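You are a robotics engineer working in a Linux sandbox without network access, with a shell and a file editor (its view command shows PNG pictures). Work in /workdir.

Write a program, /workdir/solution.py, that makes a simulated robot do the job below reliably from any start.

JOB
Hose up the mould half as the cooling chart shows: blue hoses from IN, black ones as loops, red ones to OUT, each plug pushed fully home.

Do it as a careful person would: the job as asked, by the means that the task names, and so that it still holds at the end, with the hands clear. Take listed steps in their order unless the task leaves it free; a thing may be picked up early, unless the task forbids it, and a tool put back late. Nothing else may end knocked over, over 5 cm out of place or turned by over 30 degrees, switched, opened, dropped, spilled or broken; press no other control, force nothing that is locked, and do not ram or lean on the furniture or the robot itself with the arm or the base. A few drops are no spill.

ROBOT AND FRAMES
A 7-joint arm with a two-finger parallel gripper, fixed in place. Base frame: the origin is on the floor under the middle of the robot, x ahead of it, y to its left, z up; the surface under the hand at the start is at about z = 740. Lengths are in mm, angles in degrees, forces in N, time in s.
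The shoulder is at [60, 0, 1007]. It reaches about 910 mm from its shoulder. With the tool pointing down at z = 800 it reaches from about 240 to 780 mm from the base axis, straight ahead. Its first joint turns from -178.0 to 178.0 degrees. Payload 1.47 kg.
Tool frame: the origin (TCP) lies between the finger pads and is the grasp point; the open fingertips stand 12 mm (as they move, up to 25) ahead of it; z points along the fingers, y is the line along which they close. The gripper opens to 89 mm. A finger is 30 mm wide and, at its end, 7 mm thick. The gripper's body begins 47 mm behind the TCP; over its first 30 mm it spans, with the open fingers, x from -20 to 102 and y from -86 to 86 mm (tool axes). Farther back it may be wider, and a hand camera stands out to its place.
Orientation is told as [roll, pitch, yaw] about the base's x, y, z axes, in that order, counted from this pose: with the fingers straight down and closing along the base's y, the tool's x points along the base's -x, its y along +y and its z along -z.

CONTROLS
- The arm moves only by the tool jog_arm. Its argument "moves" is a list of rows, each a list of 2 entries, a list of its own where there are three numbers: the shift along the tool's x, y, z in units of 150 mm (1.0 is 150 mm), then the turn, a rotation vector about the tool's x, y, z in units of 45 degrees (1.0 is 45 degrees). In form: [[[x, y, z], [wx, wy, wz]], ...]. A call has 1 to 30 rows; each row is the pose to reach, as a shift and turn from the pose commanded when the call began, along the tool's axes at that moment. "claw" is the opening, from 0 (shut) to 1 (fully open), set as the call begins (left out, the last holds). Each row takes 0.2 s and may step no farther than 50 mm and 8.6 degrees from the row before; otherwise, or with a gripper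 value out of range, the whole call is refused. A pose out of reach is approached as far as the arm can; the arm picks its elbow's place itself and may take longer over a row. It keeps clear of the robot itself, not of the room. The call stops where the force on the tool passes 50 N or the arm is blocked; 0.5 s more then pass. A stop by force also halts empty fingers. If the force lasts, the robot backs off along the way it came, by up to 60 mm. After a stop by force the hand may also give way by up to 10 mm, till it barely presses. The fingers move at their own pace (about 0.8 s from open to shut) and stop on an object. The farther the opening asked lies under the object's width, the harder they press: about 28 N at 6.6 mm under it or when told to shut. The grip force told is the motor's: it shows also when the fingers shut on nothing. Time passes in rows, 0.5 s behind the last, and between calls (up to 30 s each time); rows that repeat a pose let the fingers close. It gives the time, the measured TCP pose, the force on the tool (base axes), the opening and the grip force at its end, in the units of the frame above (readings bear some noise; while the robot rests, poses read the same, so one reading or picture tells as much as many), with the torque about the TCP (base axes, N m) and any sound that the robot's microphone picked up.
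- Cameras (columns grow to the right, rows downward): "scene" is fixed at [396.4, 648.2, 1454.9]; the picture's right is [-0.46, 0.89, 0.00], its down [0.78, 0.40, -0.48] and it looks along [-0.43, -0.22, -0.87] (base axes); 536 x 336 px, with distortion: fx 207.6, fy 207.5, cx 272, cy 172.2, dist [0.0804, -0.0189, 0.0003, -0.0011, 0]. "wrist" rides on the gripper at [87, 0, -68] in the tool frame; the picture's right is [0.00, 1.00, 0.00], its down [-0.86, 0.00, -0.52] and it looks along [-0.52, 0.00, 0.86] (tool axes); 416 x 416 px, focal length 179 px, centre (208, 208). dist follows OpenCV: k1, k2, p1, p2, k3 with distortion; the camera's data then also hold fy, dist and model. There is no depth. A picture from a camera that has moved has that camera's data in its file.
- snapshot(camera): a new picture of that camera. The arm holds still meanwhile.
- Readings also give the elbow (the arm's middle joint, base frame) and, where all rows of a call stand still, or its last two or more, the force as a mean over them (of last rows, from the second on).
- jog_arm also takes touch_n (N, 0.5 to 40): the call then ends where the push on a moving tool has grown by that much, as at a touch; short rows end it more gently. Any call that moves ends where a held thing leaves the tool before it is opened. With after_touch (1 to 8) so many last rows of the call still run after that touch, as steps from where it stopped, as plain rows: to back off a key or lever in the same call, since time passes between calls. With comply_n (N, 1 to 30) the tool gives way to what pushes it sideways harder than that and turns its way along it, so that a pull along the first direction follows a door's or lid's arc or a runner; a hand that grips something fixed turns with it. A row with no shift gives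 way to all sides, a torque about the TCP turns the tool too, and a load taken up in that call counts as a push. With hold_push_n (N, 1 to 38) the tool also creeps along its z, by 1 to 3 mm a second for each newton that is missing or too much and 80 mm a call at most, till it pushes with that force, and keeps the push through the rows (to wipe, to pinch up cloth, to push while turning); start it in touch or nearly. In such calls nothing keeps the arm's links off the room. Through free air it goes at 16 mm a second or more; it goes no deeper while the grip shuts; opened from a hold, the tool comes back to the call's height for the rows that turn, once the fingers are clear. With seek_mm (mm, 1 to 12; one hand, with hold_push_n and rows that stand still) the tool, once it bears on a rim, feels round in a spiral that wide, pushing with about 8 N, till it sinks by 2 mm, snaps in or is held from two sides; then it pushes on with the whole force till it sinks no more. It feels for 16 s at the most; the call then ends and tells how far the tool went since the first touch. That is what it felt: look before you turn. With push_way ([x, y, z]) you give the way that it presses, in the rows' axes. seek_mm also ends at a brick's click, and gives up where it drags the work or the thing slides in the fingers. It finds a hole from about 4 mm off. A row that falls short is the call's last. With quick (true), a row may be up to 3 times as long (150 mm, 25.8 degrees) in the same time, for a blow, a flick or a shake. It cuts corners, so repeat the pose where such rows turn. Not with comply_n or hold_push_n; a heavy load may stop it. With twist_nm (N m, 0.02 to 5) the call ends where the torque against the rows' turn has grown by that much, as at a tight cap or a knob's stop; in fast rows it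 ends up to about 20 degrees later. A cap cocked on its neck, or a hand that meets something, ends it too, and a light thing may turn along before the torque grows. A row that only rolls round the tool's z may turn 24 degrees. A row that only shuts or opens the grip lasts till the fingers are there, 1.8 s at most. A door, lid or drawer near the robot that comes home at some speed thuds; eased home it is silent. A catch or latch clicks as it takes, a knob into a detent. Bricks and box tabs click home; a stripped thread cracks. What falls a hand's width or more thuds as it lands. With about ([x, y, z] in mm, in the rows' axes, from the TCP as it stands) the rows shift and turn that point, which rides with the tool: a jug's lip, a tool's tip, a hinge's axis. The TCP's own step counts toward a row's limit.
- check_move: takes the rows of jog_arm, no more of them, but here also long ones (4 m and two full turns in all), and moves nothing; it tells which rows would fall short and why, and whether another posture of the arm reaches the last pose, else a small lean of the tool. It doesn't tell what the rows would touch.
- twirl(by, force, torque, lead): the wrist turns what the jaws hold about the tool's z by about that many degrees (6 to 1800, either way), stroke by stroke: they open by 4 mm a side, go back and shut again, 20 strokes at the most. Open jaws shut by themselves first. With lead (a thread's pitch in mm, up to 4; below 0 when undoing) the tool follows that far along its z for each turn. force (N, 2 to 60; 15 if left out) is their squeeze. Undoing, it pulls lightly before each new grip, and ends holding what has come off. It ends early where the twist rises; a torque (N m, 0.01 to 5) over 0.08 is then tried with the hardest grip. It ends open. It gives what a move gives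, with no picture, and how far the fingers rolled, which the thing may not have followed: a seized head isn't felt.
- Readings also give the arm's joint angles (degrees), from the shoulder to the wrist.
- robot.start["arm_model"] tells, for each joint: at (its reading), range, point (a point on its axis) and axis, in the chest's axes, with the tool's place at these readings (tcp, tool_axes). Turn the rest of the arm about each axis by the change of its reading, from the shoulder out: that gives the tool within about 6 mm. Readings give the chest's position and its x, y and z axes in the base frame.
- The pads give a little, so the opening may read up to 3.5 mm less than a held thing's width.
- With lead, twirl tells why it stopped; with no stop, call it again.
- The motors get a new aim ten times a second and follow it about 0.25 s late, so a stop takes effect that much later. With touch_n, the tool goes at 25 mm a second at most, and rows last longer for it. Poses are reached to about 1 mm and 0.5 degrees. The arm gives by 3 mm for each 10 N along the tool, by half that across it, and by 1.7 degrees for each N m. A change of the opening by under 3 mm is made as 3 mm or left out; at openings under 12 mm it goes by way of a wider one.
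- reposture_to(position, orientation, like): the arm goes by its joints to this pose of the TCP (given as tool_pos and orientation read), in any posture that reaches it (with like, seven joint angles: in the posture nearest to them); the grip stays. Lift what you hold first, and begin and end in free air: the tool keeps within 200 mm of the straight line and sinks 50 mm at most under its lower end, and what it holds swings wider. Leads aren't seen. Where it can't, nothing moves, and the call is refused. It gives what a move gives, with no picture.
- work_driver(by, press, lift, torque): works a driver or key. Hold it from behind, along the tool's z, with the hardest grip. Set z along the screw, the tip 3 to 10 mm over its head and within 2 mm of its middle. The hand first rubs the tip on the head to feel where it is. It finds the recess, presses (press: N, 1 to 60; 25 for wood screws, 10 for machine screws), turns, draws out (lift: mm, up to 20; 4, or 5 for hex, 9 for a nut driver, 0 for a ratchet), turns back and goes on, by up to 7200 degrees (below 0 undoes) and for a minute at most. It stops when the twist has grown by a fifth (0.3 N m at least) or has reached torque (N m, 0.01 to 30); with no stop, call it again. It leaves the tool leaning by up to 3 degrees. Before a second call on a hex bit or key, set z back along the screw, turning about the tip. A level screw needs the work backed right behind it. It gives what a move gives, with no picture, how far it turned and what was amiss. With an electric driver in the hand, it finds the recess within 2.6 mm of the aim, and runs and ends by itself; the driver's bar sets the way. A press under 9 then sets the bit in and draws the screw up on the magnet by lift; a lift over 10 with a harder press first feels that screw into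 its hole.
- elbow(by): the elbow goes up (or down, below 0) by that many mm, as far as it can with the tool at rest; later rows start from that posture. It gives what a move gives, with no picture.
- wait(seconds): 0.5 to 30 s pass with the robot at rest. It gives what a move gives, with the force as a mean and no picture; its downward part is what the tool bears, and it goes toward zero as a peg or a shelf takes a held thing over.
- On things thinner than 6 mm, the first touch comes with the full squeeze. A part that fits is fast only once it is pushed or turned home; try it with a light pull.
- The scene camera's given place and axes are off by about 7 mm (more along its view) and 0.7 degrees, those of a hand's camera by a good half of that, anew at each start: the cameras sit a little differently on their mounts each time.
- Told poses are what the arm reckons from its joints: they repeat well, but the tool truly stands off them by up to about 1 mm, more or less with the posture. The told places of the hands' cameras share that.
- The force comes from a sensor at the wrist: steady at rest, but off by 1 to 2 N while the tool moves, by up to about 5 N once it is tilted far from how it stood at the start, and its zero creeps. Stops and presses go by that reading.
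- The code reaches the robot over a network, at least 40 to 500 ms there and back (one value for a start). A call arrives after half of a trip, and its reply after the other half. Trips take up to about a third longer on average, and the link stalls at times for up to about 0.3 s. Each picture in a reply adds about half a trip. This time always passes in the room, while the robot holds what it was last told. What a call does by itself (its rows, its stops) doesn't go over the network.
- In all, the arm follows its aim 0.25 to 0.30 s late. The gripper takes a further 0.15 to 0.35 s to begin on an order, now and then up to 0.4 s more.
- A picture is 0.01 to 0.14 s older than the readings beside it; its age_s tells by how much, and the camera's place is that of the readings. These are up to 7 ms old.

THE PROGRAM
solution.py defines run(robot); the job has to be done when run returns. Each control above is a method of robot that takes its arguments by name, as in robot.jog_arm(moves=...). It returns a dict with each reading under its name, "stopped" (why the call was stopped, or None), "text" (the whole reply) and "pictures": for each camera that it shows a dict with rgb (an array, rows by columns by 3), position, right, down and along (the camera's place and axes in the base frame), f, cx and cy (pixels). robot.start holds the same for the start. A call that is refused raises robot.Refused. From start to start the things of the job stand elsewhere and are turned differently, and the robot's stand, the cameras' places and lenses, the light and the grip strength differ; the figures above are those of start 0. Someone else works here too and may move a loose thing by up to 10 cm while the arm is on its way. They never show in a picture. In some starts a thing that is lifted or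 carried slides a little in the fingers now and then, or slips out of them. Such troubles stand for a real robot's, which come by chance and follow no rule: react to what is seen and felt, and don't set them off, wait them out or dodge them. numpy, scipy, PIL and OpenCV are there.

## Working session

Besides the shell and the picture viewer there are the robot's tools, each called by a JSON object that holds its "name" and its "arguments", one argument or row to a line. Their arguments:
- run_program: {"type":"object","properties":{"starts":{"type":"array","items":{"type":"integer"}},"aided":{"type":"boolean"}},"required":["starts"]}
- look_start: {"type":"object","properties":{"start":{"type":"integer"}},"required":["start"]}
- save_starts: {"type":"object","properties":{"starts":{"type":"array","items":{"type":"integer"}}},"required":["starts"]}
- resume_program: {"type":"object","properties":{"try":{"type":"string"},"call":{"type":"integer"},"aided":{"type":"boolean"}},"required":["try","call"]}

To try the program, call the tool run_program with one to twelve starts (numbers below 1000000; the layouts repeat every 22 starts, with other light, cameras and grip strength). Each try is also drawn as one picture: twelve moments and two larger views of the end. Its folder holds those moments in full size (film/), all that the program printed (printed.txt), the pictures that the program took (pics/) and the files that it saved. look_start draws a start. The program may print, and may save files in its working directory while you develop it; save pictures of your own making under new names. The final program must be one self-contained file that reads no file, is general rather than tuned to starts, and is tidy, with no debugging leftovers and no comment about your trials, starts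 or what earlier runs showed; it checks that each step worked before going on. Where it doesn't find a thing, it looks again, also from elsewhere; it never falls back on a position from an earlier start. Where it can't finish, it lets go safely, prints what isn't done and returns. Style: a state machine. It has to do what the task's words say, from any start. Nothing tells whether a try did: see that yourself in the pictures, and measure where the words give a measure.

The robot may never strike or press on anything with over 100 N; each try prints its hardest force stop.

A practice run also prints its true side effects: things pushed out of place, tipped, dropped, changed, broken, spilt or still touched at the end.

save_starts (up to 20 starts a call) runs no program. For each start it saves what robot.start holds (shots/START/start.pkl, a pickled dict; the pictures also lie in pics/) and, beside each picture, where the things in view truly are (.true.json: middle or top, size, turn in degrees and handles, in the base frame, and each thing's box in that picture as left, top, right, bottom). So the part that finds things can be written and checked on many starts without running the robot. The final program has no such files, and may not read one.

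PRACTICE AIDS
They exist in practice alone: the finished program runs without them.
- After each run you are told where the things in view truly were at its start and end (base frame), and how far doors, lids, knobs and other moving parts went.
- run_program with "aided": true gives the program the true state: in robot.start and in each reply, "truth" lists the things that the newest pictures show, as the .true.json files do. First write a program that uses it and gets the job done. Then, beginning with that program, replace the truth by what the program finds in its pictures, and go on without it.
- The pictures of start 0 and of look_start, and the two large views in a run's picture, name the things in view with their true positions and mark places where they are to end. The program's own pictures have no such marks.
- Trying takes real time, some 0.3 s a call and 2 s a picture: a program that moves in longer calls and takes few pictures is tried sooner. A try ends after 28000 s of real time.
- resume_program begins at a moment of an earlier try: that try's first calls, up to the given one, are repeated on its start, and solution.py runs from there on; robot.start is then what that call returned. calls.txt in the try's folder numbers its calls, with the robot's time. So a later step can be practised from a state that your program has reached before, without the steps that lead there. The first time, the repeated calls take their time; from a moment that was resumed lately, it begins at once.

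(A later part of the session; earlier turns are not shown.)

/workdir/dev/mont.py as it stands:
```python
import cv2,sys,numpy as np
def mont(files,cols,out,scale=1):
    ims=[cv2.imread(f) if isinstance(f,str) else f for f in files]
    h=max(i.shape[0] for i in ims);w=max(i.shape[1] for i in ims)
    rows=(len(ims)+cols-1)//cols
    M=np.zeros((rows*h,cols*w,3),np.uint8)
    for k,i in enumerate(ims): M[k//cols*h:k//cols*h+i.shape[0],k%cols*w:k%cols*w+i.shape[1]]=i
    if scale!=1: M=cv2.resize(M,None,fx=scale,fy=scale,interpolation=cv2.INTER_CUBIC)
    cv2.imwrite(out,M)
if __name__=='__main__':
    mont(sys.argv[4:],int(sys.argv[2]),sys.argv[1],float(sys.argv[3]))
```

View /workdir/dev/b.png

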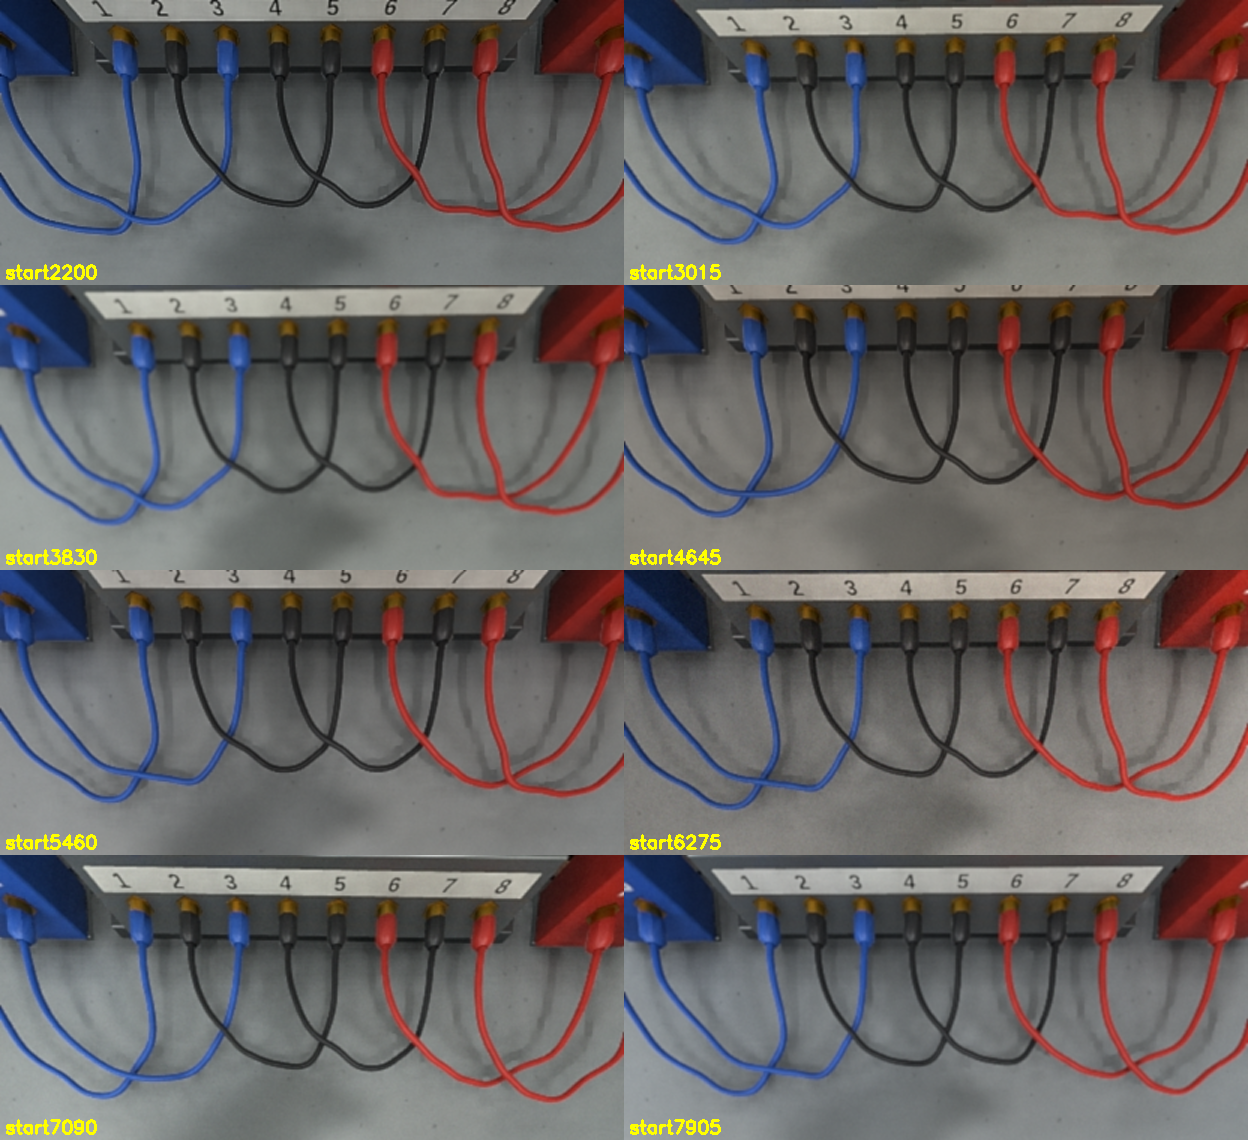

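{"name": "run_program", "arguments": {
  "starts": [8720,9535,10350,11165,11980,12795,13610]
}}

```text
start 8720: the program ran to its end; ended at 1280 s after 786 calls; force stops 0; side effects: none; picture: runs/030_start8720/film.png
truly, at the start (base frame, mm): blue hose middle [241.0, 573.0, 744.0]; blue hose plug middle [102.0, 687.0, 748.0], turned 48.0 degrees; blue hose plug middle [380.0, 459.0, 748.0], turned -113.0 degrees; blue hose middle [147.0, 573.0, 744.0]; blue hose plug middle [265.0, 437.0, 748.0], turned -123.0 degrees; black hose middle [95.0, 502.0, 744.0]; black hose plug middle [216.0, 414.0, 748.0], turned -121.0 degrees; black hose middle [432.0, 246.0, 744.0]; black hose plug middle [315.0, 339.0, 748.0], turned 50.0 degrees; black hose plug middle [549.0, 152.0, 748.0], turned -123.0 degrees; red hose middle [585.0, 175.0, 744.0]; red hose plug middle [437.0, 276.0, 748.0], turned 53.0 degrees; red hose plug middle [734.0, 74.0, 748.0], turned 51.0 degrees; red hose middle [577.0, 290.0, 745.0]; red hose plug middle [431.0, 395.0, 748.0], turned -121.0 degrees; red hose plug middle [727.0, 192.0, 748.0], turned 63.0 degrees
truly, at the end (base frame, mm): blue hose middle [254.0, 494.0, 777.0]; blue hose plug middle [247.0, 622.0, 788.0], turned 129.0 degrees; blue hose plug middle [378.0, 490.0, 788.0], turned -51.0 degrees; blue hose middle [207.0, 535.0, 774.0]; blue hose plug middle [319.0, 550.0, 788.0], turned 132.0 degrees; blue hose plug middle [218.0, 652.0, 788.0], turned -56.0 degrees; black hose middle [401.0, 360.0, 780.0]; black hose plug middle [408.0, 461.0, 788.0], turned 133.0 degrees; black hose plug middle [498.0, 372.0, 788.0], turned 139.0 degrees; black hose middle [342.0, 419.0, 779.0]; black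 hose plug middle [349.0, 520.0, 788.0], turned 128.0 degrees; black hose plug middle [438.0, 431.0, 788.0], turned -47.0 degrees; red hose middle [475.0, 274.0, 779.0]; red hose plug middle [468.0, 401.0, 788.0], turned 134.0 degrees; red hose plug middle [599.0, 270.0, 788.0], turned -47.0 degrees; red hose middle [516.0, 225.0, 780.0]
The chart shows: blue hose from IN A to 1; blue hose from IN B to 3; black hose from 2 to 5; black hose from 4 to 7; red hose from 6 to OUT A; red hose from 8 to OUT B
All hoses are plugged in.

start 9535: the program ran to its end; ended at 1464 s after 887 calls; force stops 0; side effects: none; picture: runs/030_start9535/film.png
truly, at the start (base frame, mm): blue hose middle [250.0, 617.0, 744.0]; blue hose plug middle [144.0, 763.0, 748.0], turned 33.0 degrees; blue hose plug middle [356.0, 472.0, 748.0], turned -128.0 degrees; blue hose middle [198.0, 532.0, 744.0]; blue hose plug middle [66.0, 655.0, 748.0], turned 44.0 degrees; blue hose plug middle [329.0, 410.0, 748.0], turned -117.0 degrees; black hose middle [204.0, 429.0, 744.0]; black hose plug middle [93.0, 530.0, 748.0], turned 46.0 degrees; black hose plug middle [314.0, 328.0, 748.0], turned -127.0 degrees; black hose middle [494.0, 180.0, 744.0]; black hose plug middle [398.0, 295.0, 748.0], turned 38.0 degrees; black hose plug middle [590.0, 65.0, 748.0], turned -135.0 degrees; red hose middle [648.0, 240.0, 744.0]; red hose plug middle [527.0, 373.0, 748.0], turned 40.0 degrees; red hose plug middle [769.0, 107.0, 748.0], turned 38.0 degrees; red hose middle [570.0, 279.0, 744.0]
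truly, at the end (base frame, mm): blue hose middle [278.0, 535.0, 773.0]; blue hose plug middle [390.0, 550.0, 788.0], turned 133.0 degrees; blue hose plug middle [288.0, 652.0, 788.0], turned -108.0 degrees; blue hose middle [324.0, 495.0, 777.0]; blue hose plug middle [449.0, 491.0, 788.0], turned 132.0 degrees; blue hose plug middle [318.0, 622.0, 788.0], turned -51.0 degrees; black hose middle [414.0, 418.0, 780.0]; black hose plug middle [420.0, 520.0, 788.0], turned -40.0 degrees; black hose plug middle [509.0, 431.0, 788.0], turned -139.0 degrees; black hose middle [472.0, 360.0, 781.0]; black hose plug middle [479.0, 461.0, 788.0], turned 87.0 degrees; black hose plug middle [568.0, 372.0, 788.0], turned -47.0 degrees; red hose middle [588.0, 224.0, 780.0]; red hose plug middle [598.0, 342.0, 788.0], turned -44.0 degrees; red hose plug middle [700.0, 240.0, 788.0], turned -63.0 degrees; red hose middle [546.0, 273.0, 779.0]
The chart shows: blue hose from IN A to 1; blue hose from IN B to 3; black hose from 2 to 5; black hose from 4 to 7; red hose from 6 to OUT A; red hose from 8 to OUT B
All hoses are plugged in.

start 10350: the program ran to its end; ended at 1264 s after 781 calls; force stops 0; side effects: none; picture: runs/030_start10350/film.png
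truly, at the start (base frame, mm): blue hose middle [244.0, 616.0, 744.0]; blue hose plug middle [358.0, 477.0, 748.0], turned -125.0 degrees; blue hose middle [276.0, 482.0, 744.0]; blue hose plug middle [377.0, 333.0, 748.0], turned -130.0 degrees; black hose middle [207.0, 418.0, 744.0]; black hose plug middle [258.0, 277.0, 748.0], turned -155.0 degrees; black hose middle [434.0, 143.0, 744.0]; black hose plug middle [311.0, 227.0, 748.0], turned 54.0 degrees; black hose plug middle [558.0, 59.0, 748.0], turned -119.0 degrees; red hose middle [679.0, 166.0, 744.0]; red hose plug middle [531.0, 267.0, 748.0], turned 53.0 degrees; red hose plug middle [827.0, 64.0, 748.0], turned 51.0 degrees; red hose middle [460.0, 244.0, 744.0]; red hose plug middle [299.0, 324.0, 748.0], turned 61.0 degrees; red hose plug middle [621.0, 164.0, 748.0], turned 59.0 degrees
truly, at the end (base frame, mm): blue hose middle [288.0, 459.0, 779.0]; blue hose plug middle [414.0, 455.0, 787.0], turned 133.0 degrees; blue hose plug middle [283.0, 587.0, 788.0], turned 135.0 degrees; blue hose middle [243.0, 498.0, 775.0]; blue hose plug middle [253.0, 616.0, 788.0], turned -40.0 degrees; blue hose plug middle [355.0, 515.0, 788.0], turned -87.0 degrees; black hose middle [379.0, 383.0, 779.0]; black hose plug middle [384.0, 485.0, 788.0], turned -41.0 degrees; black hose plug middle [474.0, 396.0, 788.0], turned 139.0 degrees; black hose middle [437.0, 324.0, 780.0]; black hose plug middle [444.0, 425.0, 788.0], turned 126.0 degrees; black hose plug middle [533.0, 336.0, 788.0], turned -46.0 degrees; red hose middle [552.0, 188.0, 780.0]; red hose plug middle [563.0, 307.0, 788.0], turned -43.0 degrees; red hose plug middle [664.0, 205.0, 788.0], turned -55.0 degrees; red hose middle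 [510.0, 238.0, 779.0]
The chart shows: blue hose from IN A to 1; blue hose from IN B to 3; black hose from 2 to 5; black hose from 4 to 7; red hose from 6 to OUT A; red hose from 8 to OUT B
All hoses are plugged in.

start 11165: the program ran to its end; ended at 1236 s after 745 calls; force stops 0; side effects: none; picture: runs/030_start11165/film.png
truly, at the start (base frame, mm): blue hose middle [340.0, 559.0, 744.0]; blue hose plug middle [241.0, 710.0, 748.0], turned 31.0 degrees; blue hose plug middle [438.0, 409.0, 748.0], turned -131.0 degrees; blue hose middle [177.0, 481.0, 747.0]; blue hose plug middle [34.0, 591.0, 748.0], turned 46.0 degrees; blue hose plug middle [322.0, 375.0, 748.0], turned -124.0 degrees; black hose middle [146.0, 519.0, 746.0]; black hose plug middle [54.0, 637.0, 748.0], turned 37.0 degrees; black hose plug middle [233.0, 397.0, 748.0], turned -137.0 degrees; black hose middle [476.0, 231.0, 744.0]; black hose plug middle [374.0, 340.0, 748.0], turned 41.0 degrees; black hose plug middle [578.0, 121.0, 748.0], turned -132.0 degrees; red hose middle [502.0, 272.0, 744.0]; red hose plug middle [373.0, 397.0, 748.0], turned 43.0 degrees; red hose plug middle [631.0, 146.0, 748.0], turned 37.0 degrees; red hose middle [655.0, 194.0, 745.0]
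truly, at the end (base frame, mm): blue hose middle [325.0, 494.0, 778.0]; blue hose plug middle [449.0, 491.0, 788.0], turned 132.0 degrees; blue hose plug middle [318.0, 622.0, 788.0], turned 148.0 degrees; blue hose middle [278.0, 535.0, 774.0]; blue hose plug middle [390.0, 550.0, 788.0], turned -36.0 degrees; blue hose plug middle [288.0, 652.0, 788.0], turned -46.0 degrees; black hose middle [473.0, 359.0, 780.0]; black hose plug middle [479.0, 461.0, 788.0], turned -43.0 degrees; black hose plug middle [568.0, 372.0, 788.0], turned -47.0 degrees; black hose middle [413.0, 419.0, 780.0]; black hose plug middle [420.0, 520.0, 788.0], turned 132.0 degrees; black hose plug middle [509.0, 431.0, 788.0], turned -43.0 degrees; red hose middle [547.0, 272.0, 778.0]; red hose plug middle [539.0, 401.0, 788.0], turned -44.0 degrees; red hose plug middle [670.0, 270.0, 788.0], turned -92.0 degrees; red hose middle [588.0, 224.0, 779.0]
The chart shows: blue hose from IN A to 1; blue hose from IN B to 3; black hose from 2 to 5; black hose from 4 to 7; red hose from 6 to OUT A; red hose from 8 to OUT B
All hoses are plugged in.

start 11980: the program ran to its end; ended at 1379 s after 746 calls; force stops 0; side effects: none; picture: runs/030_start11980/film.png
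truly, at the start (base frame, mm): blue hose middle [309.0, 545.0, 744.0]; blue hose plug middle [401.0, 390.0, 748.0], turned -149.0 degrees; blue hose middle [312.0, 467.0, 744.0]; blue hose plug middle [415.0, 319.0, 748.0], turned -125.0 degrees; black hose middle [174.0, 385.0, 744.0]; black hose plug middle [267.0, 267.0, 748.0], turned -137.0 degrees; black hose middle [557.0, 46.0, 745.0]; black hose plug middle [468.0, 166.0, 748.0], turned -134.0 degrees; black hose plug middle [633.0, -84.0, 748.0], turned 26.0 degrees; red hose middle [478.0, 122.0, 744.0]; red hose plug middle [382.0, 274.0, 748.0], turned 30.0 degrees; red hose plug middle [575.0, -29.0, 748.0], turned 29.0 degrees; red hose middle [586.0, 125.0, 744.0]; red hose plug middle [466.0, 259.0, 748.0], turned 43.0 degrees; red hose plug middle [706.0, -9.0, 748.0], turned -139.0 degrees
truly, at the end (base frame, mm): blue hose middle [326.0, 423.0, 777.0]; blue hose plug middle [318.0, 551.0, 788.0], turned -44.0 degrees; blue hose plug middle [449.0, 420.0, 788.0], turned -68.0 degrees; blue hose middle [277.0, 464.0, 774.0]; blue hose plug middle [390.0, 479.0, 788.0], turned 134.0 degrees; blue hose plug middle [288.0, 581.0, 788.0], turned -164.0 degrees; black hose middle [414.0, 348.0, 778.0]; black hose plug middle [420.0, 450.0, 788.0], turned -44.0 degrees; black hose plug middle [509.0, 360.0, 788.0], turned -68.0 degrees; black hose middle [473.0, 288.0, 780.0]; black hose plug middle [479.0, 390.0, 788.0], turned 133.0 degrees; black hose plug middle [568.0, 301.0, 788.0], turned 136.0 degrees; red hose middle [588.0, 153.0, 780.0]; red hose plug middle [700.0, 169.0, 788.0], turned -13.0 degrees; red hose plug middle [598.0, 271.0, 789.0], turned 128.0 degrees; red hose middle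 [546.0, 202.0, 779.0]
The chart shows: blue hose from IN A to 1; blue hose from IN B to 3; black hose from 2 to 5; black hose from 4 to 7; red hose from 6 to OUT A; red hose from 8 to OUT B
All hoses are plugged in.

start 12795: the program ran to its end; ended at 1337 s after 762 calls; force stops 0; side effects: none; picture: runs/030_start12795/film.png
truly, at the start (base frame, mm): blue hose middle [366.0, 406.0, 744.0]; blue hose plug middle [244.0, 537.0, 748.0], turned 40.0 degrees; blue hose plug middle [489.0, 274.0, 748.0], turned -121.0 degrees; blue hose middle [291.0, 267.0, 744.0]; blue hose plug middle [166.0, 396.0, 748.0], turned 41.0 degrees; blue hose plug middle [417.0, 138.0, 748.0], turned -121.0 degrees; black hose middle [220.0, 287.0, 744.0]; black hose plug middle [101.0, 377.0, 748.0], turned 51.0 degrees; black hose plug middle [340.0, 196.0, 748.0], turned -122.0 degrees; black hose middle [633.0, -22.0, 744.0]; black hose plug middle [506.0, 57.0, 748.0], turned 56.0 degrees; black hose plug middle [760.0, -102.0, 748.0], turned -116.0 degrees; red hose middle [514.0, 164.0, 745.0]; red hose plug middle [403.0, 304.0, 748.0], turned 43.0 degrees; red hose plug middle [614.0, 15.0, 748.0], turned -140.0 degrees; red hose middle [591.0, 103.0, 747.0]
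truly, at the end (base frame, mm): blue hose middle [326.0, 353.0, 775.0]; blue hose plug middle [449.0, 349.0, 787.0], turned 128.0 degrees; blue hose plug middle [318.0, 481.0, 788.0], turned 136.0 degrees; blue hose middle [278.0, 393.0, 773.0]; blue hose plug middle [288.0, 510.0, 788.0], turned -43.0 degrees; blue hose plug middle [390.0, 408.0, 788.0], turned -89.0 degrees; black hose middle [472.0, 219.0, 781.0]; black hose plug middle [568.0, 230.0, 788.0], turned -39.0 degrees; black hose plug middle [479.0, 319.0, 788.0], turned -46.0 degrees; black hose middle [414.0, 278.0, 778.0]; black hose plug middle [420.0, 379.0, 788.0], turned 133.0 degrees; black hose plug middle [509.0, 290.0, 788.0], turned -50.0 degrees; red hose middle [588.0, 82.0, 778.0]; red hose plug middle [598.0, 201.0, 788.0], turned -47.0 degrees; red hose plug middle [700.0, 99.0, 788.0], turned -58.0 degrees; red hose middle [544.0, 133.0, 778.0]
The chart shows: blue hose from IN A to 1; blue hose from IN B to 3; black hose from 2 to 5; black hose from 4 to 7; red hose from 6 to OUT A; red hose from 8 to OUT B
All hoses are plugged in.

start 13610: the program ran to its end; ended at 1445 s after 729 calls; force stops 0; side effects: none; picture: runs/030_start13610/film.png
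truly, at the start (base frame, mm): blue hose middle [252.0, 526.0, 744.0]; blue hose plug middle [367.0, 388.0, 748.0], turned -124.0 degrees; blue hose middle [141.0, 512.0, 745.0]; blue hose plug middle [272.0, 392.0, 748.0], turned 53.0 degrees; black hose middle [184.0, 366.0, 744.0]; black hose plug middle [311.0, 286.0, 748.0], turned -116.0 degrees; black hose middle [418.0, 64.0, 744.0]; black hose plug middle [310.0, 167.0, 748.0], turned 45.0 degrees; black hose plug middle [526.0, -39.0, 748.0], turned -129.0 degrees; red hose middle [446.0, 171.0, 744.0]; red hose plug middle [344.0, 319.0, 748.0], turned 32.0 degrees; red hose plug middle [548.0, 23.0, 748.0], turned 30.0 degrees; red hose middle [540.0, 117.0, 744.0]; red hose plug middle [438.0, 265.0, 748.0], turned 32.0 degrees; red hose plug middle [642.0, -31.0, 748.0], turned 30.0 degrees
truly, at the end (base frame, mm): blue hose middle [256.0, 423.0, 776.0]; blue hose plug middle [379.0, 420.0, 788.0], turned 85.0 degrees; blue hose plug middle [247.0, 551.0, 788.0], turned 137.0 degrees; blue hose middle [208.0, 464.0, 772.0]; blue hose plug middle [218.0, 581.0, 788.0], turned 132.0 degrees; blue hose plug middle [319.0, 479.0, 788.0], turned 137.0 degrees; black hose middle [342.0, 348.0, 778.0]; black hose plug middle [349.0, 450.0, 788.0], turned -4.0 degrees; black hose plug middle [438.0, 360.0, 788.0], turned -47.0 degrees; black hose middle [403.0, 288.0, 779.0]; black hose plug middle [498.0, 301.0, 788.0], turned 0.0 degrees; black hose plug middle [408.0, 390.0, 788.0], turned 139.0 degrees; red hose middle [476.0, 202.0, 776.0]; red hose plug middle [468.0, 331.0, 788.0], turned -43.0 degrees; red hose plug middle [599.0, 199.0, 788.0], turned -76.0 degrees; red hose middle [515.0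, 154.0, 778.0]
The chart shows: blue hose from IN A to 1; blue hose from IN B to 3; black hose from 2 to 5; black hose from 4 to 7; red hose from 6 to OUT A; red hose from 8 to OUT B
All hoses are plugged in.
```

```bash
cd /workdir && cmp solution.py dev/sol_final1.py && echo same && cat dev/ends.py && python3 dev/ends.py 030 && ls
```

```text
same
import sys,glob,cv2,numpy as np
sys.path.insert(0,'/workdir/dev')
from mont import mont
out=[]
for d in sorted(glob.glob('/workdir/runs/'+sys.argv[1]+'_*')):
    f=sorted(glob.glob(d+'/pics/*wrist*.png'),key=lambda f:int(f.split('/')[-1].split('_')[0]))[-2]
    I=cv2.resize(cv2.imread(f)[:190],None,fx=1.5,fy=1.5,interpolation=cv2.INTER_CUBIC);cv2.putText(I,d.split('_')[-1],(5,278),0,.6,(0,255,255),2);out.append(I)
mont(out,2,'/workdir/dev/b.png')
dev
pics
runs
shots
solution.py
src
start0
```

View /workdir/dev/b.png

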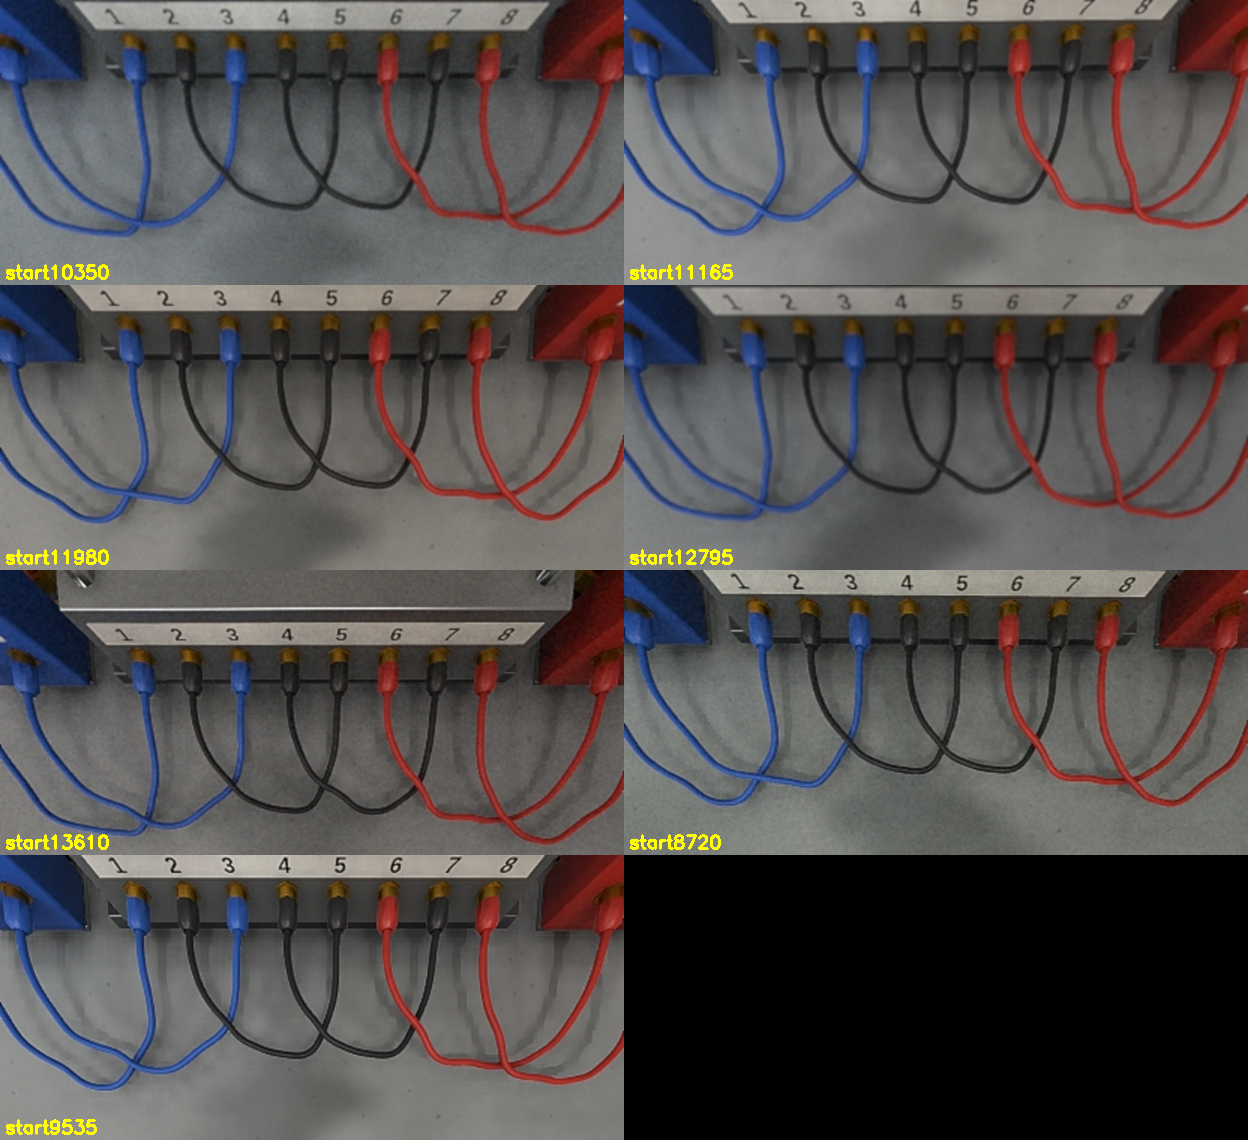

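```bash
cd /workdir; ls shots | head -50; ls runs | tail -20
```

```text
0
1
10
11
12
13
14
15
16
17
18
19
2
20
21
3
4
5
6
7
8
9
028_start89
028_start92
028_start94
028_start95
028_start99
029_start2200
029_start3015
029_start3830
029_start4645
029_start5460
029_start6275
029_start7090
029_start7905
030_start10350
030_start11165
030_start11980
030_start12795
030_start13610
030_start8720
030_start9535
```

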